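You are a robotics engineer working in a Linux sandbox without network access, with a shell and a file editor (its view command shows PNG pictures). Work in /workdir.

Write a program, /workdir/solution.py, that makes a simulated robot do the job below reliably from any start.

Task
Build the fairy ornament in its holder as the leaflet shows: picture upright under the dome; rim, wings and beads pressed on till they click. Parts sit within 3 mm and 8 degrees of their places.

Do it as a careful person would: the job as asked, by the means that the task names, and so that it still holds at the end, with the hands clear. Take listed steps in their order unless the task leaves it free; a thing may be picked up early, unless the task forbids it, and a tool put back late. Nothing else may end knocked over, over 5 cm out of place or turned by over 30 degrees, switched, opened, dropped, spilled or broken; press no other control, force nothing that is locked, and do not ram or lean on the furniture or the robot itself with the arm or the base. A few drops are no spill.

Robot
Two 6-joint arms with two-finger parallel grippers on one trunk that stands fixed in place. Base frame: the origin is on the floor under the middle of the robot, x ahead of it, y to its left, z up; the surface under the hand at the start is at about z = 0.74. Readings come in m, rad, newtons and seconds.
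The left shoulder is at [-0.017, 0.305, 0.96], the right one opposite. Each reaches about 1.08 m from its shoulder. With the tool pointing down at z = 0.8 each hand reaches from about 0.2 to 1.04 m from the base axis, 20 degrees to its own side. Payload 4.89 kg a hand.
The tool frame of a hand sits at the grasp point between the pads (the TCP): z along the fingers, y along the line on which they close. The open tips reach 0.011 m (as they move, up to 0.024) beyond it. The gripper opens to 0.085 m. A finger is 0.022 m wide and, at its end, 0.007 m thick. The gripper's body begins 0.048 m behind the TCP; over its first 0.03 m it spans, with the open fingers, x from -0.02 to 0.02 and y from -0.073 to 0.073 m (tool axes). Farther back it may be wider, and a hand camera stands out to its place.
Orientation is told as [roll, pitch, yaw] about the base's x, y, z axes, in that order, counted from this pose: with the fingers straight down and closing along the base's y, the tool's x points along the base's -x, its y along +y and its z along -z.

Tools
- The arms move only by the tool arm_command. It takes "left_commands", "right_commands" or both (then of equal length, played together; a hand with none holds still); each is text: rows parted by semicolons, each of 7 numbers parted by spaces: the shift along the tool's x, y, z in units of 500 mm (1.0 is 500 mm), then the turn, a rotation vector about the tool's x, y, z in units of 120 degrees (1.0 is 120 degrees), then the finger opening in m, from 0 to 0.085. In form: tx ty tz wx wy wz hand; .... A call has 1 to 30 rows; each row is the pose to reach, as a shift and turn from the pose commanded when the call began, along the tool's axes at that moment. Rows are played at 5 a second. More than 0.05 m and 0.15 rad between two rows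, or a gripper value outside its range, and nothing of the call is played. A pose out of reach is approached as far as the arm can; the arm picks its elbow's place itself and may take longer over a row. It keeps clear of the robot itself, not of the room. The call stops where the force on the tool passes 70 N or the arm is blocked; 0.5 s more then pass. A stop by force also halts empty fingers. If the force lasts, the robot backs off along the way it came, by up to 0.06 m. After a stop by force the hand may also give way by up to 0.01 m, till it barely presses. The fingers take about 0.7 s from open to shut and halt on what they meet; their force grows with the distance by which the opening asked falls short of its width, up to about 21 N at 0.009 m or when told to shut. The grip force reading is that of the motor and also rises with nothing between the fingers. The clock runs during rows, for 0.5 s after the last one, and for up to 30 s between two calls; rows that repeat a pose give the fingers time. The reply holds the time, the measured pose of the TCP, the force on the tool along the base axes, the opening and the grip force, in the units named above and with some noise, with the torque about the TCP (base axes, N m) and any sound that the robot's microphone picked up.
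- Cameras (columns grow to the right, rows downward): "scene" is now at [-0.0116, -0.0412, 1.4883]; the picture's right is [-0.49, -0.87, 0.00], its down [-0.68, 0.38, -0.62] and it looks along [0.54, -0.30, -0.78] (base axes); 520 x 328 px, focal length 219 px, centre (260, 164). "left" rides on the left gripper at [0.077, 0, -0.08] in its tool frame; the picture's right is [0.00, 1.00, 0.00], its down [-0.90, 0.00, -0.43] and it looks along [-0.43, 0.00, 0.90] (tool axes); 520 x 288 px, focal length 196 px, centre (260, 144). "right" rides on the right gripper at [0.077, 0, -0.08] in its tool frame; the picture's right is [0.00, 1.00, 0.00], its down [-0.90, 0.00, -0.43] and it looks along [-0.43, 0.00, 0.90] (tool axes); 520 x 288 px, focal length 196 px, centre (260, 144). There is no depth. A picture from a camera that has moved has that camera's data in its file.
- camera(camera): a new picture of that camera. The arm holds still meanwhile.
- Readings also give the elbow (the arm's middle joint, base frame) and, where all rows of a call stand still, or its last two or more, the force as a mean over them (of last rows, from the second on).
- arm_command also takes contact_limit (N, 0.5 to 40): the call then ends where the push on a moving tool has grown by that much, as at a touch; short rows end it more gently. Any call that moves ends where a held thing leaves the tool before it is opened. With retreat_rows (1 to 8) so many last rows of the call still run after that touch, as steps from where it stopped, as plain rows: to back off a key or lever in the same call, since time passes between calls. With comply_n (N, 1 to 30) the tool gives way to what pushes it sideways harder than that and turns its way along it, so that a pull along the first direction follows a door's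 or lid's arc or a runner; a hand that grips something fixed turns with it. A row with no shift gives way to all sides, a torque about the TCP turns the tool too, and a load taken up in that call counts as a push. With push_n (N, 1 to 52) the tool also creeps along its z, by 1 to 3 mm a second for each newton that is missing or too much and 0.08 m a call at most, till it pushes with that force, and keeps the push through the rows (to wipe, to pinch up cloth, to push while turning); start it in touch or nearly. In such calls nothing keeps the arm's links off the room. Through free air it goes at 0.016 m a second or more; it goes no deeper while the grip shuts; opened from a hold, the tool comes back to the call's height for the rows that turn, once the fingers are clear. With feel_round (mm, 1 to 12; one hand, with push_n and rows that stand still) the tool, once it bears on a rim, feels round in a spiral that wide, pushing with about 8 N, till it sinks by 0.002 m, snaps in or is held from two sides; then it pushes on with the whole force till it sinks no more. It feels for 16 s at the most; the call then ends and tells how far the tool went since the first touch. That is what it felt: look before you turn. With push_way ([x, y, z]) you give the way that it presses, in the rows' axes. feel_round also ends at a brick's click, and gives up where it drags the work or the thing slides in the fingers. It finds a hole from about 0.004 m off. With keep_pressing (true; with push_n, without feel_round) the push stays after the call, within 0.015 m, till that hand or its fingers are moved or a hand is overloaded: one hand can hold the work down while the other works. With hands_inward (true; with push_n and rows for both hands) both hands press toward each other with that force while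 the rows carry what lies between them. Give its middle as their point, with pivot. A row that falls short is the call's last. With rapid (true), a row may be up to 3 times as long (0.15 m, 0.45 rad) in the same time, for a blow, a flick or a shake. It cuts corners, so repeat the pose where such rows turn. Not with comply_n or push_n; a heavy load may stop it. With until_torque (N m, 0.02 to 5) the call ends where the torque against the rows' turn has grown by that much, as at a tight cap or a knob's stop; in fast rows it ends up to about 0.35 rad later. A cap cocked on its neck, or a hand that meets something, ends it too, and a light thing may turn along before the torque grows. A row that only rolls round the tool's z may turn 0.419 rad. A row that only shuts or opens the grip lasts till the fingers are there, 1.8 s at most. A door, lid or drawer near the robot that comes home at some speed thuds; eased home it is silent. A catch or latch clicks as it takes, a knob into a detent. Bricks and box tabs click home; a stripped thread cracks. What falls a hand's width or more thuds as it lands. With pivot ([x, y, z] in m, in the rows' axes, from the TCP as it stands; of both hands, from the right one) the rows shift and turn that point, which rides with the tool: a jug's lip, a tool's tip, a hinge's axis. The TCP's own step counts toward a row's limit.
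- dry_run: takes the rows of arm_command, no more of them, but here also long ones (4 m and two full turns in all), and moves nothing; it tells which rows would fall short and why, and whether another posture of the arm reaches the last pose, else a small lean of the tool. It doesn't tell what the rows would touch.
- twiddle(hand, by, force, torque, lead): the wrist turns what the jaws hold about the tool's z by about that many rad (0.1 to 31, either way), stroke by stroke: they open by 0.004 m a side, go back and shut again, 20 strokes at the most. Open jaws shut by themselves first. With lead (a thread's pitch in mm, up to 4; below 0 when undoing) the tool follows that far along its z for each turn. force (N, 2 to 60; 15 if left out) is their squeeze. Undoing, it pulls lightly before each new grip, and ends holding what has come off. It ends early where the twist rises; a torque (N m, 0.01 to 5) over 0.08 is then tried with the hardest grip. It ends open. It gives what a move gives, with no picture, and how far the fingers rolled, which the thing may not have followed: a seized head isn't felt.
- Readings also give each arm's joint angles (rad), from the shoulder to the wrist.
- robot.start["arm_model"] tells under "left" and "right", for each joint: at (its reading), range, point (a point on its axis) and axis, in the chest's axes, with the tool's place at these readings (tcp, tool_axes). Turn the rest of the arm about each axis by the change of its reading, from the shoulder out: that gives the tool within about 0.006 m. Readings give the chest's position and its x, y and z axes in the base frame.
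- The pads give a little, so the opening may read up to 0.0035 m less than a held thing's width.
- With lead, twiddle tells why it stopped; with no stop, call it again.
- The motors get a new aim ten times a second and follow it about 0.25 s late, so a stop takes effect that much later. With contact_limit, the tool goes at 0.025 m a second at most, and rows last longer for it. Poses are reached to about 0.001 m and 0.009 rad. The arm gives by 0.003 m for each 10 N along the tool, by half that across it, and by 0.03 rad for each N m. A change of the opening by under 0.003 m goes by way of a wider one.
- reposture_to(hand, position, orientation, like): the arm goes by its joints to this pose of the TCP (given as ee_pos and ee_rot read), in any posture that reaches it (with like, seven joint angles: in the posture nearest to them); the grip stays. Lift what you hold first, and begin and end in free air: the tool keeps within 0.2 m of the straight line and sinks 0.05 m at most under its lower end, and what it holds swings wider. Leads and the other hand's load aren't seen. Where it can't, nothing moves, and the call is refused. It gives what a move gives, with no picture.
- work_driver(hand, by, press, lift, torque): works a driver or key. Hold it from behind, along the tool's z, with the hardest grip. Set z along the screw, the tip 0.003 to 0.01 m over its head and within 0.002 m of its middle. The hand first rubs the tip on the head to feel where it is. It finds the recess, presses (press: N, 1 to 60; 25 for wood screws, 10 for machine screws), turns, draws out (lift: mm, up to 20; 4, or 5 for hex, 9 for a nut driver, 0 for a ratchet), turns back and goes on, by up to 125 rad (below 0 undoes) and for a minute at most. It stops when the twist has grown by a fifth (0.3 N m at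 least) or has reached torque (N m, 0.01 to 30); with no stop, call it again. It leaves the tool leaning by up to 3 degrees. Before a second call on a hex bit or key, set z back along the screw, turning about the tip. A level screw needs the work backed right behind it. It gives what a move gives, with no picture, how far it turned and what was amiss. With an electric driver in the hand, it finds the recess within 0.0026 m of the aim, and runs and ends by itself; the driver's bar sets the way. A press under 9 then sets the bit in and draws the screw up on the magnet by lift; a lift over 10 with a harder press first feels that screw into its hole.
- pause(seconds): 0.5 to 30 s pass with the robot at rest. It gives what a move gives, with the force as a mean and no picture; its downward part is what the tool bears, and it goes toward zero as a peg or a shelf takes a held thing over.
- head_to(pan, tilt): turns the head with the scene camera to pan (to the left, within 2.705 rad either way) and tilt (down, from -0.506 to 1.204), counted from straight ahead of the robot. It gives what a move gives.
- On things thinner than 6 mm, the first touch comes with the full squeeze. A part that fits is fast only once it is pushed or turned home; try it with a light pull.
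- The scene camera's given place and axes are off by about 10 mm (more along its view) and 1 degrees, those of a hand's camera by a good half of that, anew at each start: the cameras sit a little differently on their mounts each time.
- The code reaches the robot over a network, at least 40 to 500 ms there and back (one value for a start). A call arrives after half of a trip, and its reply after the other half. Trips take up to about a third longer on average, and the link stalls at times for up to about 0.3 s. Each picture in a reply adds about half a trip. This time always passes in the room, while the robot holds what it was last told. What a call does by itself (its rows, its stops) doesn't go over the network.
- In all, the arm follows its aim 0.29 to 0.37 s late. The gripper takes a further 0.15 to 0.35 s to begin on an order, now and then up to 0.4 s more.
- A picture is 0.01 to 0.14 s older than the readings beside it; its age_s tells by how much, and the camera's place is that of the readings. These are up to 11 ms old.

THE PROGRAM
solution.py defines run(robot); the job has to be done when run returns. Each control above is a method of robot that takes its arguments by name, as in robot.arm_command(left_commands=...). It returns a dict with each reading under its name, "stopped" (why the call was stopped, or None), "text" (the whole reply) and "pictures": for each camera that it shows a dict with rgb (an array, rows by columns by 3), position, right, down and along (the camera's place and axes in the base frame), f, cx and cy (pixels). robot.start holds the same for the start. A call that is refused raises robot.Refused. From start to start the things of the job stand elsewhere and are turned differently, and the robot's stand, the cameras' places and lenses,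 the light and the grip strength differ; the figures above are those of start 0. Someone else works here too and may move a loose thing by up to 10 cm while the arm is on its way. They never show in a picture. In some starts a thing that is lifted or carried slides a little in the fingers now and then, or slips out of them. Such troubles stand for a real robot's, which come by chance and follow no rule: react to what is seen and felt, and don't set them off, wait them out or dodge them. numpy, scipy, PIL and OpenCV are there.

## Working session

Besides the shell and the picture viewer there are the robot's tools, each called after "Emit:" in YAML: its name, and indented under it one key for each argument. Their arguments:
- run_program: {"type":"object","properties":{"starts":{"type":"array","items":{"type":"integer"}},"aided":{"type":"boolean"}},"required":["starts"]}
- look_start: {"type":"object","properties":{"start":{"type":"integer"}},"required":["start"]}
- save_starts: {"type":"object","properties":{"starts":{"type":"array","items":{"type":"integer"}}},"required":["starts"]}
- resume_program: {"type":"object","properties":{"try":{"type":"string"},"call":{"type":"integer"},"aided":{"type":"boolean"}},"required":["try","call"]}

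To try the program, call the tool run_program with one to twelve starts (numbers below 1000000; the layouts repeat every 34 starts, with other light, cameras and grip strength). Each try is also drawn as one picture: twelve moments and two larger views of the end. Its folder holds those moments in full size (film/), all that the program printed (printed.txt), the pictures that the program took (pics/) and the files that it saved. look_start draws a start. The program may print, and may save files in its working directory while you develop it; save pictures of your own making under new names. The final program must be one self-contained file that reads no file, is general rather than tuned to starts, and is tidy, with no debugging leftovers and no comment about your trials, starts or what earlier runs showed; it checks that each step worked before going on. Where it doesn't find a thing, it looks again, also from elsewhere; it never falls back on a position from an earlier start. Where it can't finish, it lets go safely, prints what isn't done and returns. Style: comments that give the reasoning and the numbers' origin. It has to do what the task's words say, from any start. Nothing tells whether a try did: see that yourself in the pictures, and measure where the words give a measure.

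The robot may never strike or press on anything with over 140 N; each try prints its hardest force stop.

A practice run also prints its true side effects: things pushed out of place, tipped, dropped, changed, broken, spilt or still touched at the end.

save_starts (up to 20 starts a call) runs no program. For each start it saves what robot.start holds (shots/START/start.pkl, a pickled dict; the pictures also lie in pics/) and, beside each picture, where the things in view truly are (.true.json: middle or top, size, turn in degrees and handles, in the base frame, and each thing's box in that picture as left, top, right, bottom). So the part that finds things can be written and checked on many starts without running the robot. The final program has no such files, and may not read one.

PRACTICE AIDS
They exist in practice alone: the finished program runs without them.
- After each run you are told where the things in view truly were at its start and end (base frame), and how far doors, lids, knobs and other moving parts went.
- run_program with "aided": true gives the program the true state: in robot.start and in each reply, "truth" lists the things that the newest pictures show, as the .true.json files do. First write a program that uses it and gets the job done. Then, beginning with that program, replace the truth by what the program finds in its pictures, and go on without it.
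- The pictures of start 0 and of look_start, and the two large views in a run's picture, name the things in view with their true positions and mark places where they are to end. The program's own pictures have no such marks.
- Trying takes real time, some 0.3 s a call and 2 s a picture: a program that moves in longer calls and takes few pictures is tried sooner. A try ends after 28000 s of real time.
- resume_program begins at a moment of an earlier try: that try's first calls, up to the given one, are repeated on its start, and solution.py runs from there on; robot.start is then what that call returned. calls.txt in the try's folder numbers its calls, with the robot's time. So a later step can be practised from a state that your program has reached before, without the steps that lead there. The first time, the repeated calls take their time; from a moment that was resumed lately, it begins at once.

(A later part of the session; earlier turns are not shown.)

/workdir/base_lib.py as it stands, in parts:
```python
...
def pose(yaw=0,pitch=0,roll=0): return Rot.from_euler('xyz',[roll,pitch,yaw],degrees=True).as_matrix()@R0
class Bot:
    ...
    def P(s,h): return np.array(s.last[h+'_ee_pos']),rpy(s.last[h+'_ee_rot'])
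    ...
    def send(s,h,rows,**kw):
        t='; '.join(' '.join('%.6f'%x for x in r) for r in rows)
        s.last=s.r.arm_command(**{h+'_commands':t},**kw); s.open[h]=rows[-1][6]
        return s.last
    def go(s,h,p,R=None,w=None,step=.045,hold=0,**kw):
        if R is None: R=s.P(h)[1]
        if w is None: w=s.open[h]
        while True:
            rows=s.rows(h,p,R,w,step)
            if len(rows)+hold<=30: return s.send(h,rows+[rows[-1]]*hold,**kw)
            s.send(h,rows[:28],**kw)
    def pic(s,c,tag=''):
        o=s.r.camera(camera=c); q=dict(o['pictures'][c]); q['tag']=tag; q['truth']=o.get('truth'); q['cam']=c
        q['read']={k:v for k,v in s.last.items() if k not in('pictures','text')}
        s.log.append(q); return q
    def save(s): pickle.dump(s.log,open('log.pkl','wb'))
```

View /workdir/v/a.png

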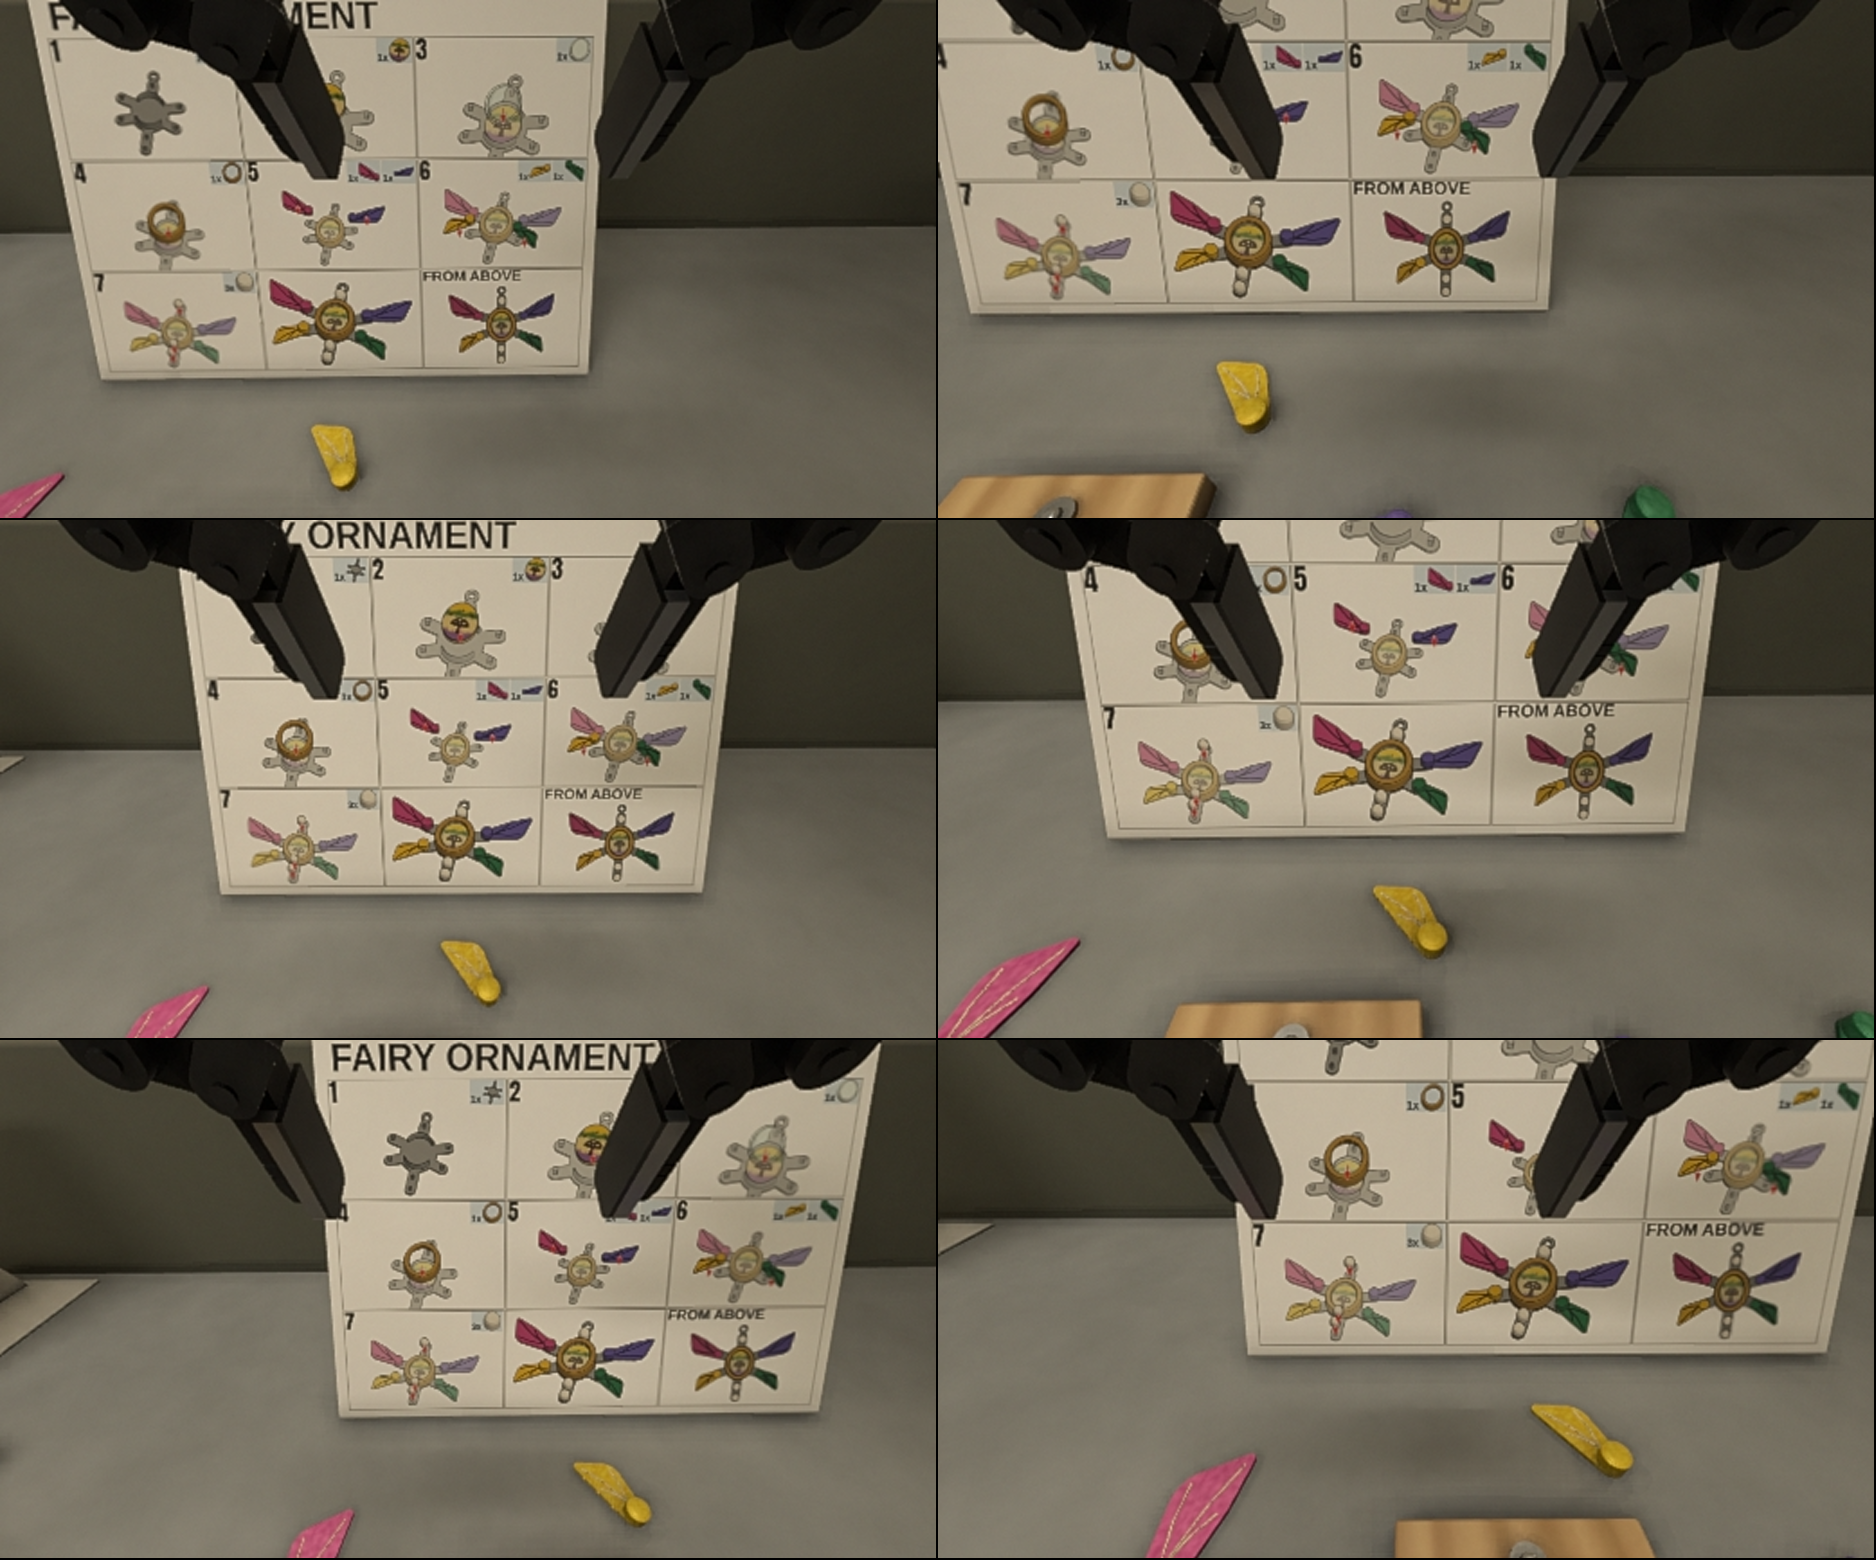

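View /workdir/v/b.png

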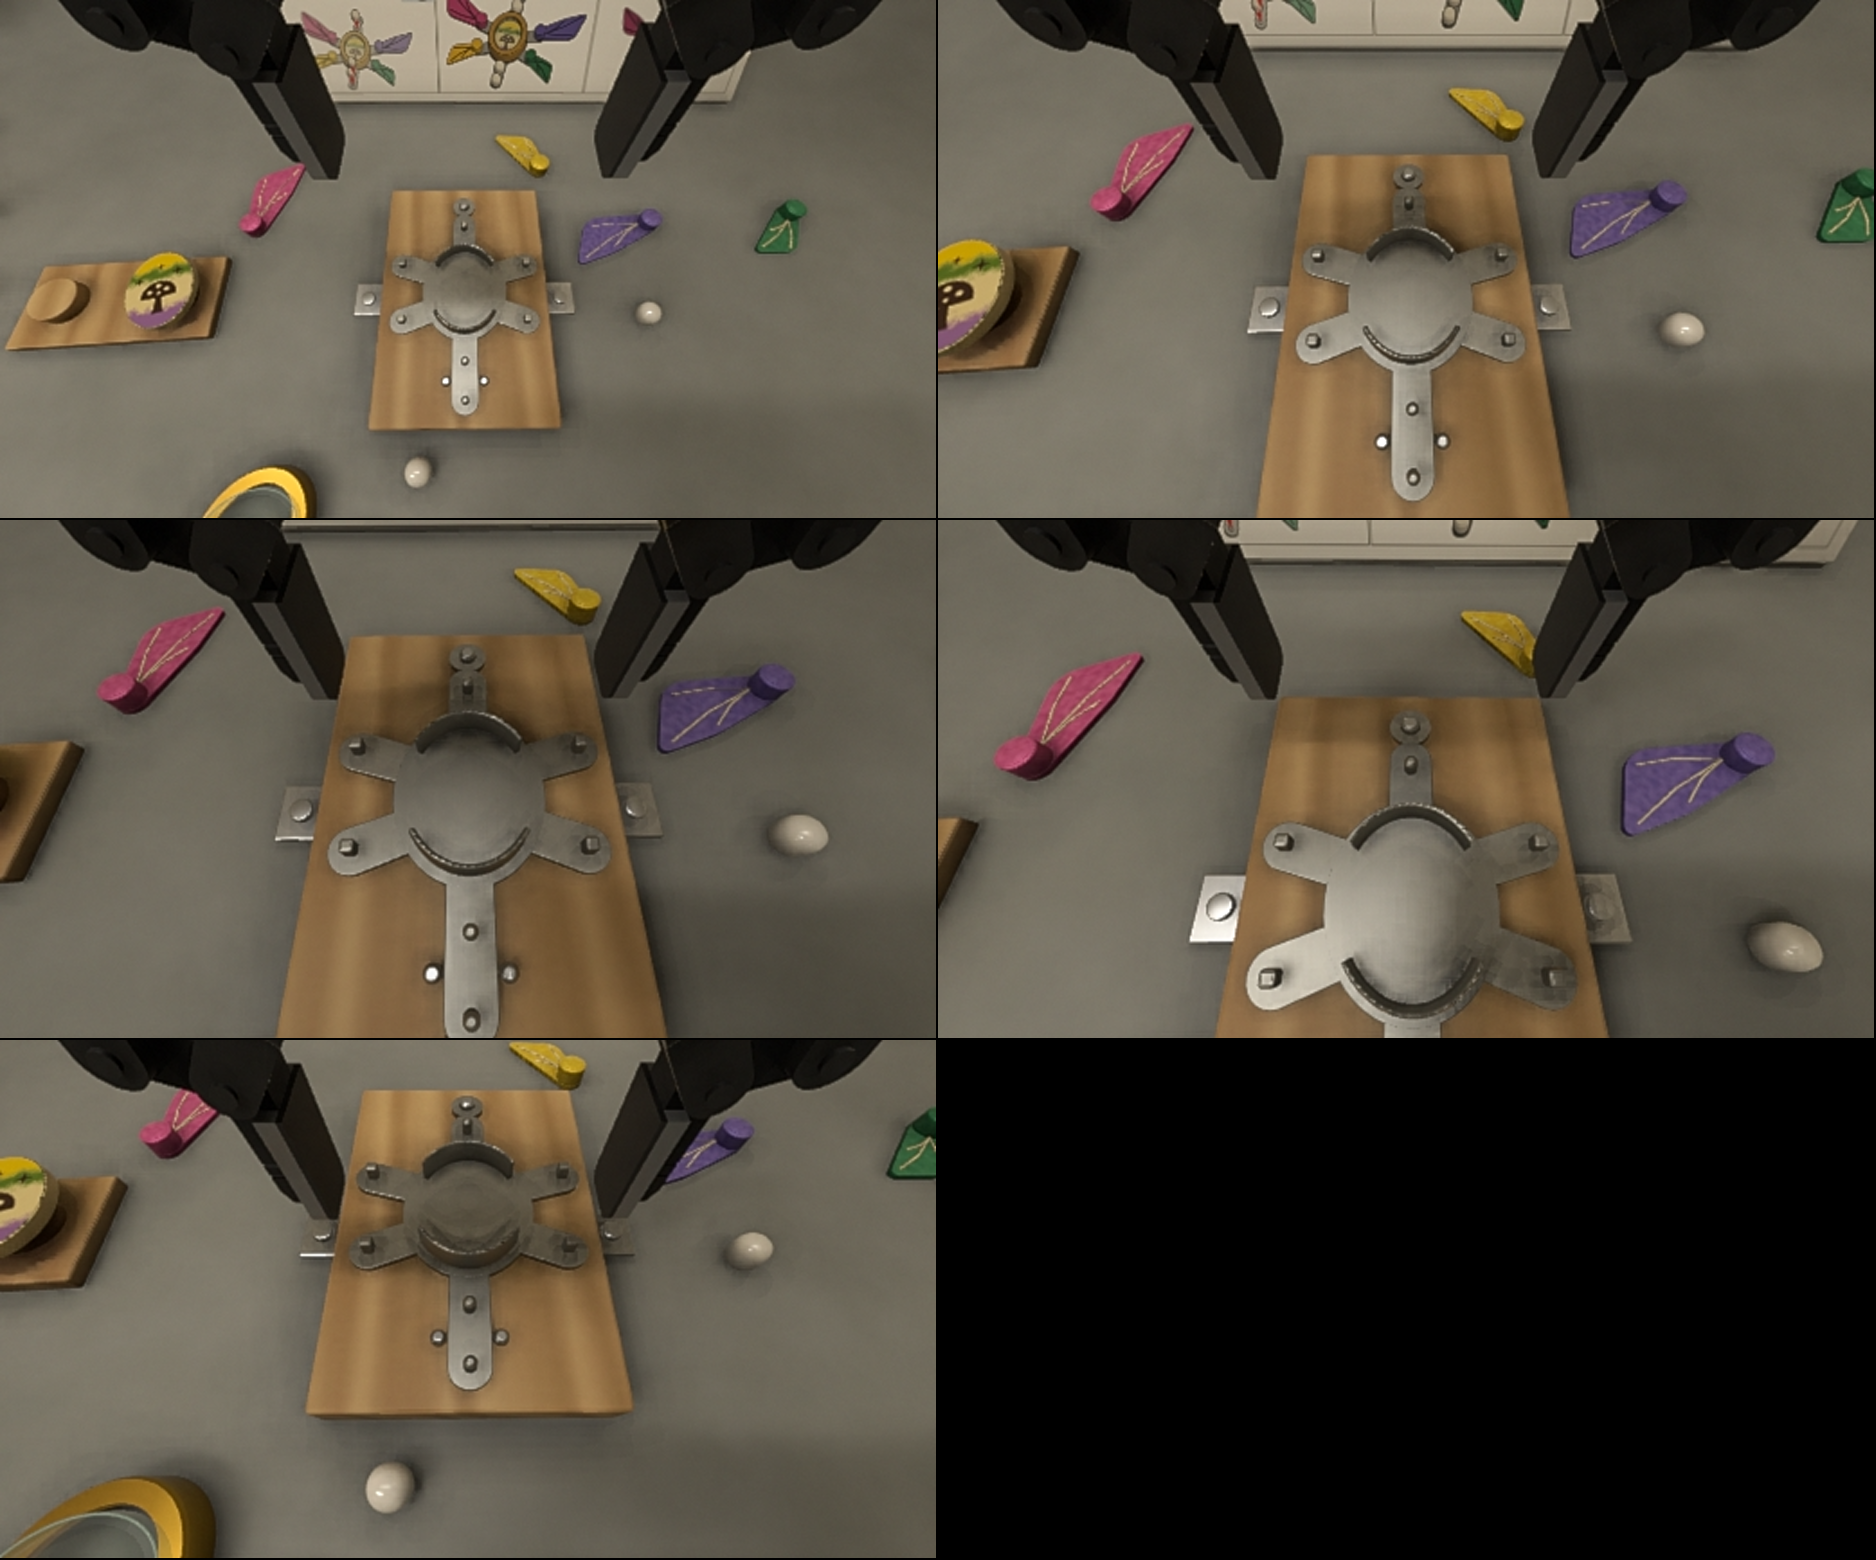

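View /workdir/v/c.png

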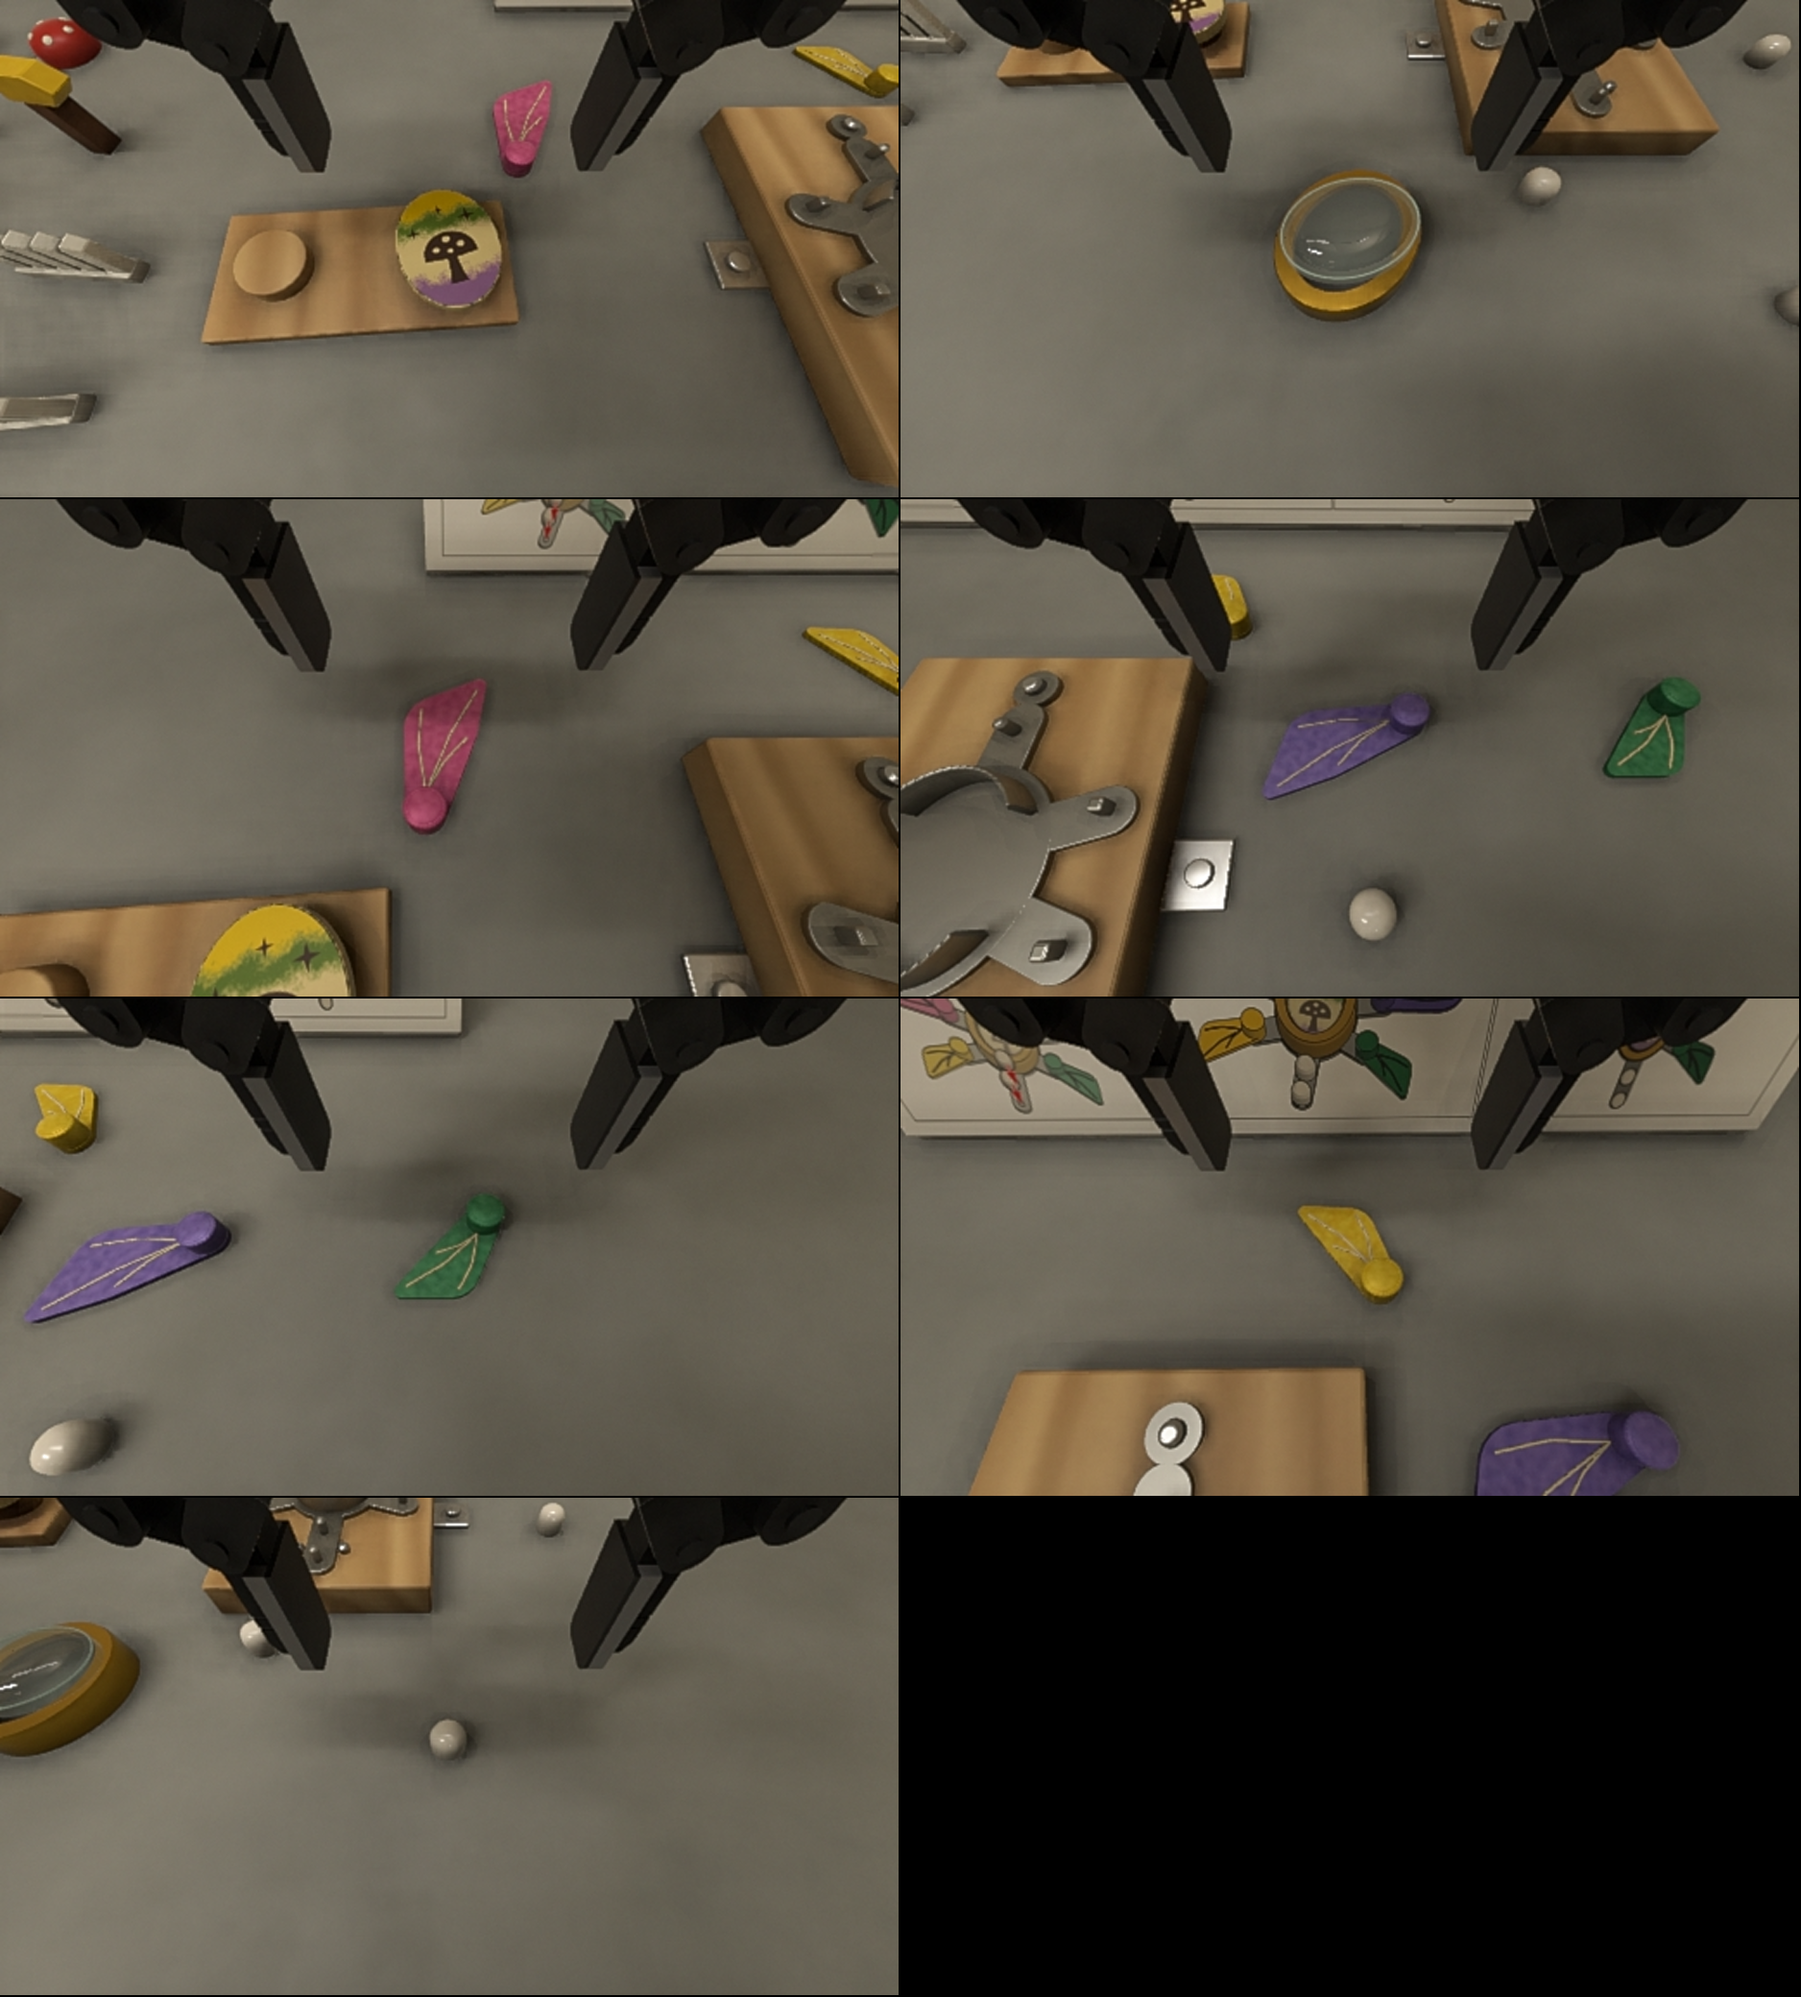

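View /workdir/runs/004_start0/film.png

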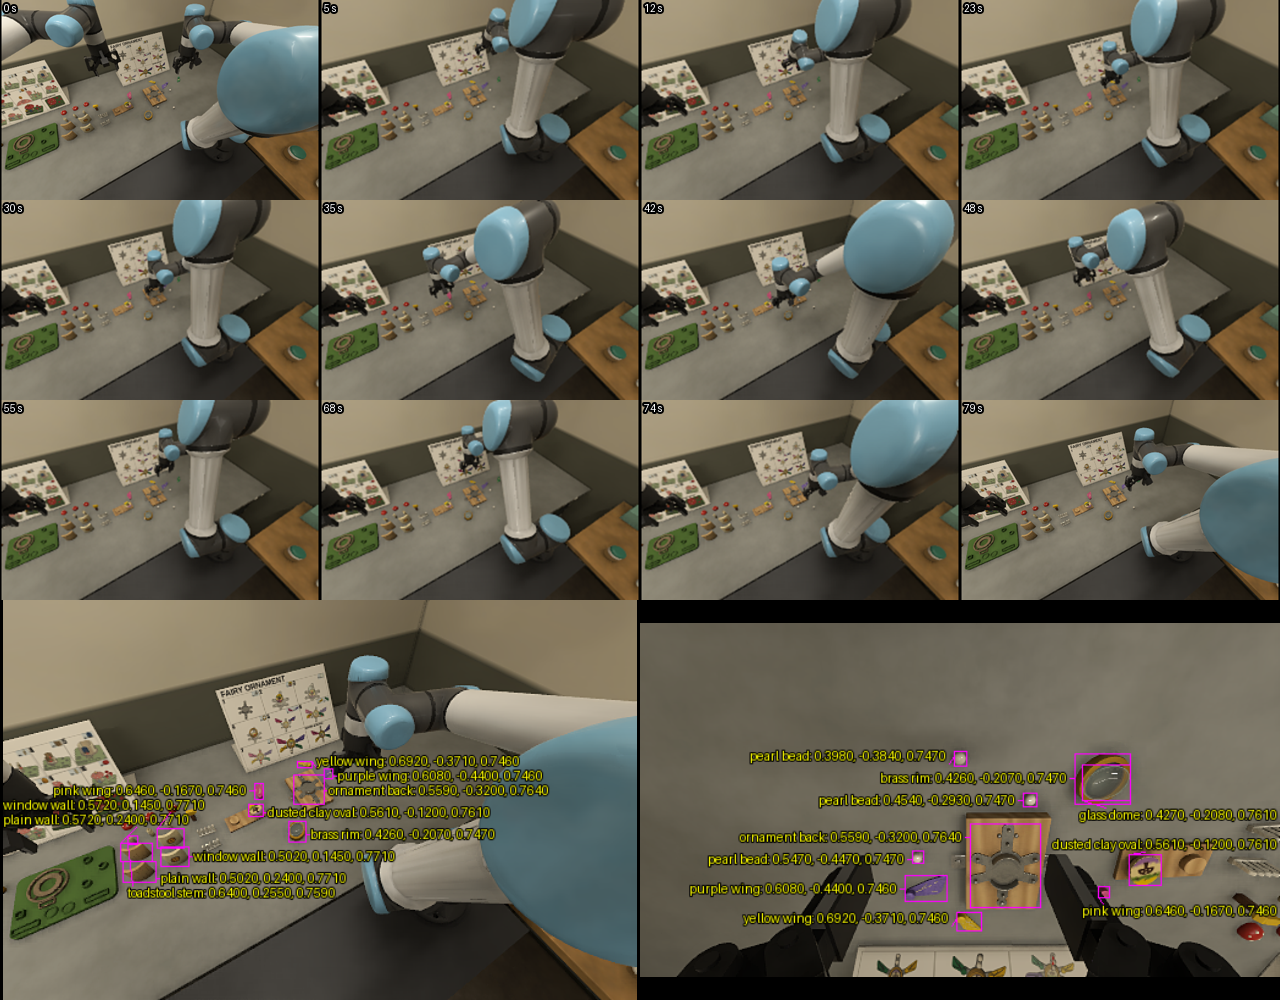

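```bash
cd /workdir; cat base_lib.py > solution.py; cat >> solution.py <<'E'
def run(robot):
    b=Bot(robot)
    T={t['name']:t for t in robot.start['truth']}
    o=b.go('left',[.45,.25,1.05],pose())
    hx,hy=.559,-.32
    def show(o,t=''): print(t,o['t'],o['right_ee_pos'],o['right_ee_rot'],o['right_wrist_force'],o['right_gripper_width'])
    o=b.go('right',[hx,hy,.86],pose()); show(o,'arrive')
    for i in range(5): o=robot.pause(seconds=.5); show(o,'pause')
    b.last=o
    for i in range(6):
        o=b.send('right',[[.0003/.5,0,0,0,0,0,.085]]*3); show(o,'step x .3')
    for i in range(6):
        o=b.send('right',[[0,.0003/.5,0,0,0,0,.085]]*3); show(o,'step y .3')
    for i in range(4):
        o=b.send('right',[[0,-.0003/.5,0,0,0,.2/120,.085]]*3); show(o,'step -y .3 yaw .2')
    print(o['text'])
    p,R=b.P('right')
    for tgt in ([.95,-.35,.77],[.99,-.35,.77],[.95,0,.77]):
        d=R.T@(np.array(tgt)-p)/.5
        print(robot.dry_run(right_commands='%f %f %f 0 0 0 0.085'%tuple(d)))
    C=np.array([hx,hy,.76])
    def view(C,yaw,pitch,dist,off,tag,roll=0):
        R=Rot.from_euler('z',yaw,degrees=True).as_matrix()@pose(0,pitch,roll)
        p=C-R@np.array([off,0,dist])
        b.go('right',p,R,hold=4); b.pic('right',tag)
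    for yaw in (0,-45,-90,-135,-170,0,45,90,135):
        view(C,yaw,0,.05,.03,'holder')
    for yaw in (90,0,-90): view(C,yaw,0,.10,.03,'holder')
    for yaw,pitch in ((-90,-30),(0,-30),(90,-30),(90,25),(0,25),(-90,25)):
        view(C,yaw,pitch,.06,.03,'holder')
    view(C,0,0,.07,.03,'holder',25); view(C,0,0,.07,.03,'holder',-25)
    b.go('right',[hx,hy,.86],pose())
    for n in ['dusted clay oval','brass rim','pink wing','purple wing','green wing','yellow wing','pearl bead']:
        c=np.array(T[n]['centre'])
        p,R=b.P('right'); b.go('right',[p[0],p[1],.85],pose())
        b.go('right',[c[0],c[1],.85],pose())
        for yaw in (-80,0,80): view(c,yaw,0,.04,.05,n)
        if n in('brass rim','pearl bead','green wing'): view(c,60,-40,.05,.015,n)
    b.go('right',[c[0],c[1],.9],pose())
    for w in (.085,.06,.04,.02,.01,0):
        b.go('right',[c[0],c[1],.9],pose(),w,hold=6); b.pic('right','fingers'); show(b.last)
    b.save()
E
```

```text
(no output)
```

Emit:
run_program:
  starts: [0]
  aided: true

```text
start 0: the program ran to its end; ended at 303 s after 142 calls; force stops 0; side effects: none; picture: runs/005_start0/film.png
truly, at the start (base frame, m): dusted clay oval middle [0.561, -0.12, 0.761], turned -75.0 degrees; glass dome middle [0.427, -0.208, 0.761], turned -159.0 degrees; brass rim middle [0.426, -0.207, 0.747], turned 57.0 degrees; purple wing middle [0.608, -0.44, 0.746], turned 84.0 degrees; pink wing middle [0.646, -0.167, 0.746], turned -166.0 degrees; green wing middle [0.617, -0.568, 0.746], turned 174.0 degrees; yellow wing middle [0.692, -0.371, 0.746], turned -178.0 degrees; pearl bead middle [0.454, -0.293, 0.747], turned -161.0 degrees; pearl bead middle [0.547, -0.447, 0.747], turned -153.0 degrees; pearl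 bead middle [0.398, -0.384, 0.747], turned -72.0 degrees; ornament back middle [0.559, -0.32, 0.764], turned -90.0 degrees; drying rest middle [0.559, -0.083, 0.749], turned -87.0 degrees; picket fence middle [0.56, 0.045, 0.757], turned -94.0 degrees; signpost middle [0.634, 0.066, 0.765], turned -100.0 degrees; picket fence middle [0.5, 0.045, 0.757], turned -85.0 degrees; window wall middle [0.572, 0.145, 0.771], turned -84.0 degrees
truly, at the end (base frame, m): dusted clay oval middle [0.561, -0.12, 0.761], turned -75.0 degrees; glass dome middle [0.427, -0.208, 0.761], turned -159.0 degrees; brass rim middle [0.426, -0.207, 0.747], turned 57.0 degrees; purple wing middle [0.608, -0.44, 0.746], turned 84.0 degrees; pink wing middle [0.646, -0.167, 0.746], turned -166.0 degrees; green wing middle [0.617, -0.568, 0.746], turned 174.0 degrees; yellow wing middle [0.692, -0.371, 0.746], turned -178.0 degrees; pearl bead middle [0.454, -0.293, 0.747], turned -161.0 degrees; pearl bead middle [0.547, -0.447, 0.747], turned -153.0 degrees; pearl bead middle [0.398, -0.384, 0.747], turned -72.0 degrees; ornament back middle [0.559, -0.32, 0.764], turned -90.0 degrees; plain wall middle [0.502, 0.24, 0.771], turned -86.0 degrees; window wall middle [0.502, 0.145, 0.771], turned -93.0 degrees; plain wall middle [0.572, 0.24, 0.771], turned -95.0 degrees; window wall middle [0.572, 0.145, 0.771], turned -84.0 degrees; toadstool stem middle [0.64, 0.255, 0.759], turned -90.0 degrees
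7]}, {'name': 'brass rim', 'centre': [0.426, -0.207, 0.747], 'size': [0.055, 0.067, 0.015], 'yaw': 57.0, 'tilt': 0, 'foot_top_z': [0.74, 0.755]}, {'name': 'purple wing', 'centre': [0.608, -0.44, 0.746], 'size': [0.063, 0.049, 0.012], 'yaw': 84.0, 'tilt': 0, 'foot_top_z': [0.74, 0.752]}, {'name': 'pink wing', 'centre': [0.646, -0.167, 0.746], 'size': [0.063, 0.049, 0.012], 'yaw': -166.0, 'tilt': 0, 'foot_top_z': [0.74, 0.752]}, {'name': 'green wing', 'centre': [0.617, -0.568, 0.746], 'size': [0.046, 0.041, 0.012], 'yaw': 174.0, 'tilt': 0, 'foot_top_z': [0.74, 0.752]}, {'name': 'yellow wing', 'centre': [0.692, -0.371, 0.746], 'size': [0.046, 0.041, 0.012], 'yaw': -178.0, 'tilt': 0, 'foot_top_z': [0.74, 0.752]}, {'name': 'pearl bead', 'centre': [0.454, -0.293, 0.747], 'size': [0.016, 0.016, 0.014], 'yaw': -161.0, 'tilt': 0, 'foot_top_z': [0.74, 0.755]}, {'name': 'pearl bead', 'centre': [0.547, -0.447, 0.747], 'size': [0.016, 0.016, 0.014], 'yaw': -153.0, 'tilt': 0, 'foot_top_z': [0.74, 0.755]}, {'name': 'pearl bead', 'centre': [0.398, -0.384, 0.747], 'size': [0.016, 0.016, 0.014], 'yaw': -72.0, 'tilt': 0, 'foot_top_z': [0.74, 0.755]}, {'name': 'ornament back', 'centre': [0.559, -0.32, 0.764], 'size': [0.101, 0.151, 0.013], 'yaw': -90.0, 'tilt': 0, 'foot_top_z': [0.758, 0.771]}, {'name': 'drying rest', 'centre': [0.559, -0.083, 0.749], 'size': [0.13, 0.06, 0.018], 'yaw': -87.0, 'tilt': 0, 'foot_top_z': [0.74, 0.758]}, {'name': 'plain wall', 'centre': [0.502, 0.24, 0.771], 'size': [0.057, 0.017, 0.062], 'yaw': -86.0, 'tilt': 0, 'foot_top_z': [0.74, 0.802]}, {'name': 'leaflet', 'centre': [0.851, -0.365, 0.873], 'size': [0.42, 0.193, 0.265], 'yaw': -90.0, 'tilt': 0, 'foot_top_z': [0.74, 1.005]}, {'name': 'window wall', 'centre': [0.502, 0.145, 0.771], 'size': [0.057, 0.018, 0.062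], 'yaw': -93.0, 'tilt': 0, 'foot_top_z': [0.74, 0.802]}, {'name': 'plain wall', 'centre': [0.572, 0.24, 0.771], 'size': [0.057, 0.017, 0.062], 'yaw': -95.0, 'tilt': 0, 'foot_top_z': [0.74, 0.802]}], 'pictures': {}}
 287.7 [0.3897, -0.4002, 0.8058] [0.042, -0.642, 0.925] [0.7, 0.3, -0.3] 0.0849
 290.5 [0.3897, -0.4002, 0.8058] [0.042, -0.642, 0.925] [0.4, -0.6, -0.7] 0.0605
 293.4 [0.3897, -0.4002, 0.8058] [0.042, -0.642, 0.925] [-0.4, -0.2, 0.5] 0.04
 296.2 [0.3897, -0.4002, 0.8058] [0.042, -0.642, 0.927] [-0.5, -0.2, -0.5] 0.0201
 299.2 [0.3897, -0.4002, 0.8058] [0.042, -0.642, 0.925] [-0.4, 0.3, 0.5] 0.0097
 302.1 [0.3897, -0.4002, 0.8058] [0.042, -0.642, 0.925] [0.5, 0.6, 0.9] 0.0002
```

```bash
cd /workdir; d=$(ls -d runs/* | tail -1); echo $d; cut -c1-900 $d/printed.txt
```

```text
runs/005_start0
arrive 5.9 [0.5606, -0.3208, 0.8595] [0.0, 0.0, 0.0] [0.5, -1.1, 0.2] 0.0849
pause 7.4 [0.5606, -0.3208, 0.8595] [0.0, 0.0, 0.0] [-0.2, -0.3, 0.2] 0.0849
pause 8.9 [0.5606, -0.3208, 0.8595] [0.0, 0.0, 0.0] [0.2, 0.7, 0.1] 0.0849
pause 10.4 [0.5606, -0.3208, 0.8595] [0.0, 0.0, 0.0] [-0.2, 0.4, -0.4] 0.0849
pause 12.0 [0.5606, -0.3208, 0.8595] [0.0, 0.0, 0.0] [0.6, 0.0, 0.3] 0.0849
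pause 13.4 [0.5606, -0.3208, 0.8595] [0.0, 0.0, 0.0] [0.8, 0.0, -0.3] 0.0849
step x .3 16.1 [0.5598, -0.3211, 0.8594] [0.0, 0.0, 0.0] [-0.5, 0.3, 0.4] 0.0849
step x .3 17.9 [0.559, -0.3203, 0.8595] [0.0, 0.0, 0.0] [-0.4, -0.1, -1.6] 0.0849
step x .3 19.7 [0.559, -0.3204, 0.8595] [0.0, 0.0, 0.0] [-0.1, -0.1, 0.0] 0.0849
step x .3 21.4 [0.5579, -0.3201, 0.8594] [0.0, 0.0, 0.0] [0.0, 0.5, 0.0] 0.0849
step x .3 23.2 [0.5579, -0.3201, 0.8594] [0.0, 0.0, 0.0] [0.3, 0.1, 0.2] 0.0849
step x .3 24.9 [0.5573, -0.3198, 0.8602] [0.0, 0.0, 0.0] [-0.2, -0.4, -1.0] 0.0849
step y .3 26.8 [0.5573, -0.3198, 0.8602] [0.0, 0.0, 0.0] [0.1, 0.5, -0.1] 0.0849
step y .3 28.7 [0.5573, -0.3198, 0.8602] [0.0, 0.0, 0.0] [-1.6, -0.9, -0.7] 0.0849
step y .3 30.5 [0.5565, -0.3194, 0.8602] [0.0, 0.0, 0.0] [0.1, 0.3, 0.1] 0.0849
step y .3 32.3 [0.5569, -0.3183, 0.8604] [0.0, 0.0, 0.0] [0.0, 0.2, 0.9] 0.0849
step y .3 34.0 [0.5569, -0.3183, 0.8604] [0.0, 0.0, 0.0] [0.9, -0.9, -0.3] 0.0849
step y .3 35.9 [0.5569, -0.3174, 0.8604] [0.0, 0.0, 0.0] [-0.6, 0.5, 0.4] 0.0849
step -y .3 yaw .2 37.7 [0.5575, -0.3178, 0.8602] [0.0, 0.0, 0.0] [-0.1, 0.1, -0.1] 0.0849
step -y .3 yaw .2 39.5 [0.5574, -0.3184, 0.8602] [0.0, 0.0, -0.009] [0.0, 1.0, 0.5] 0.0849
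step -y .3 yaw .2 41.3 [0.5574, -0.3184, 0.8602] [0.0, 0.0, -0.009] [-0.2, 0.4, 0.3] 0.0849
step -y .3 yaw .2 43.1 [0.5574, -0.3184, 0.8602] [0.0, 0.0, -0.009] [-1.7, -0.4, -1.1] 0.0849
t: 43.1
left_ee_pos: [0.4489, 0.2483, 1.0502]
left_ee_rot: [0.0, 0.0, 0.0]
left_wrist_force: [-1.3, 0.3, -0.6]
left_mean force: [-0.1, 0.32, -0.07]
left_torque: [0.01, -0.04, -0.03]
left_gripper_width: 0.0853
left_grip_force: 0.0
left_joint angles: [0.094, -0.187, 0.0, 1.977, 1.789, 1.571, 0.094]
left_elbow: [-0.0218, 0.4236, 1.3787]
right_ee_pos: [0.5574, -0.3184, 0.8602]
right_ee_rot: [0.0, 0.0, -0.009]
right_wrist_force: [-1.7, -0.4, -1.1]
right_mean force: [0.13, -0.08, 0.07]
right_torque: [0.01, 0.02, 0.01]
right_gripper_width: 0.0849
right_grip_force: 0.1
right_joint angles: [-0.066, 0.25, 0.0, 2.08, 2.33, 1.571, -0.056]
right_elbow: [0.1643, -0.42, 1.3741]
right joints allow a turn about the tool's z of: [2.967, -2.967]
chest position: [0.0002, -0.0, 0.9599]
chest axes: [[1.0, 0.0, 0.0], [0.0, 1.0, 0.0], [0.0, 0.0, 1.0]]
head pan, tilt: [-0.506, 0.899]
{'stopped': None, 'text': 'every row is in reach', 'every row is in reach': '', 'truth': [{'name': 'dusted clay oval', 'centre': [0.561, -0.12, 0.761], 'size': [0.042, 0.054, 0.006], 'yaw': -75.0, 'tilt': 0, 'foot_top_z': [0.758, 0.764]}, {'name': 'glass dome', 'centre': [0.427, -0.208, 0.761], 'size': [0.042, 0.054, 0.012], 'yaw': -159.0, 'tilt': 0, 'foot_top_z': [0.755, 0.767]}, {'name': 'brass rim', 'centre': [0.426, -0.207, 0.747], 'size': [0.055, 0.067, 0.015], 'yaw': 57.0, 'tilt': 0, 'foot_top_z': [0.74, 0.755]}, {'name': 'purple wing', 'centre': [0.608, -0.44, 0.746], 'size': [0.063, 0.049, 0.012], 'yaw': 84.0, 'tilt': 0, 'foot_top_z': [0.74, 0.752]}, {'name': 'pink wing', 'centre': [0.646, -0.167, 0.746], 'size': [0.063, 0.049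, 0.012], 'yaw': -166.0, 'tilt': 0, 'foot_top_z': [0.74, 0.752]}, {'name': 'green wing', 'centre': [0.617, -0.568, 0.746], 'size': [0.046, 0.041, 0.012], 'y
{'stopped': None, 'text': 'right hand would fall short: row 1 (row 1: joint 3 at its end (1 is at the shoulder); short by 0.007 m and 0.0 rad; no clear posture reaches the last pose from here; it does with the tool turned by [0.367, -0.384, 0.0] rad about the base axes)', 'right hand would fall short': 'row 1 (row 1: joint 3 at its end (1 is at the shoulder); short by 0.007 m and 0.0 rad; no clear posture reaches the last pose from here; it does with the tool turned by [0.367, -0.384, 0.0] rad about the base axes)', 'truth': [{'name': 'dusted clay oval', 'centre': [0.561, -0.12, 0.761], 'size': [0.042, 0.054, 0.006], 'yaw': -75.0, 'tilt': 0, 'foot_top_z': [0.758, 0.764]}, {'name': 'glass dome', 'centre': [0.427, -0.208, 0.761], 'size': [0.042, 0.054, 0.012], 'yaw': -159.0, 'tilt': 0, 'foot_top_z': [0.755, 0.767]}, {'name': 'brass rim', 'centre': [0.426, -0.207, 0.747], 'size': [0.055, 0.
{'stopped': None, 'text': 'right hand would fall short: row 1 (row 1: joint 3 at its end (1 is at the shoulder); short by 0.061 m and 0.0 rad; no clear posture reaches the last pose from here)', 'right hand would fall short': 'row 1 (row 1: joint 3 at its end (1 is at the shoulder); short by 0.061 m and 0.0 rad; no clear posture reaches the last pose from here)', 'truth': [{'name': 'dusted clay oval', 'centre': [0.561, -0.12, 0.761], 'size': [0.042, 0.054, 0.006], 'yaw': -75.0, 'tilt': 0, 'foot_top_z': [0.758, 0.764]}, {'name': 'glass dome', 'centre': [0.427, -0.208, 0.761], 'size': [0.042, 0.054, 0.012], 'yaw': -159.0, 'tilt': 0, 'foot_top_z': [0.755, 0.767]}, {'name': 'brass rim', 'centre': [0.426, -0.207, 0.747], 'size': [0.055, 0.067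, 0.015], 'yaw': 57.0, 'tilt': 0, 'foot_top_z': [0.74, 0.755]}, {'name': 'purple wing', 'centre': [0.608, -0.44, 0.746], 'size': [0.063, 0.049, 0.012], '
 287.7 [0.3897, -0.4002, 0.8058] [0.042, -0.642, 0.925] [0.7, 0.3, -0.3] 0.0849
 290.5 [0.3897, -0.4002, 0.8058] [0.042, -0.642, 0.925] [0.4, -0.6, -0.7] 0.0605
 293.4 [0.3897, -0.4002, 0.8058] [0.042, -0.642, 0.925] [-0.4, -0.2, 0.5] 0.04
 296.2 [0.3897, -0.4002, 0.8058] [0.042, -0.642, 0.927] [-0.5, -0.2, -0.5] 0.0201
 299.2 [0.3897, -0.4002, 0.8058] [0.042, -0.642, 0.925] [-0.4, 0.3, 0.5] 0.0097
 302.1 [0.3897, -0.4002, 0.8058] [0.042, -0.642, 0.925] [0.5, 0.6, 0.9] 0.0002
```

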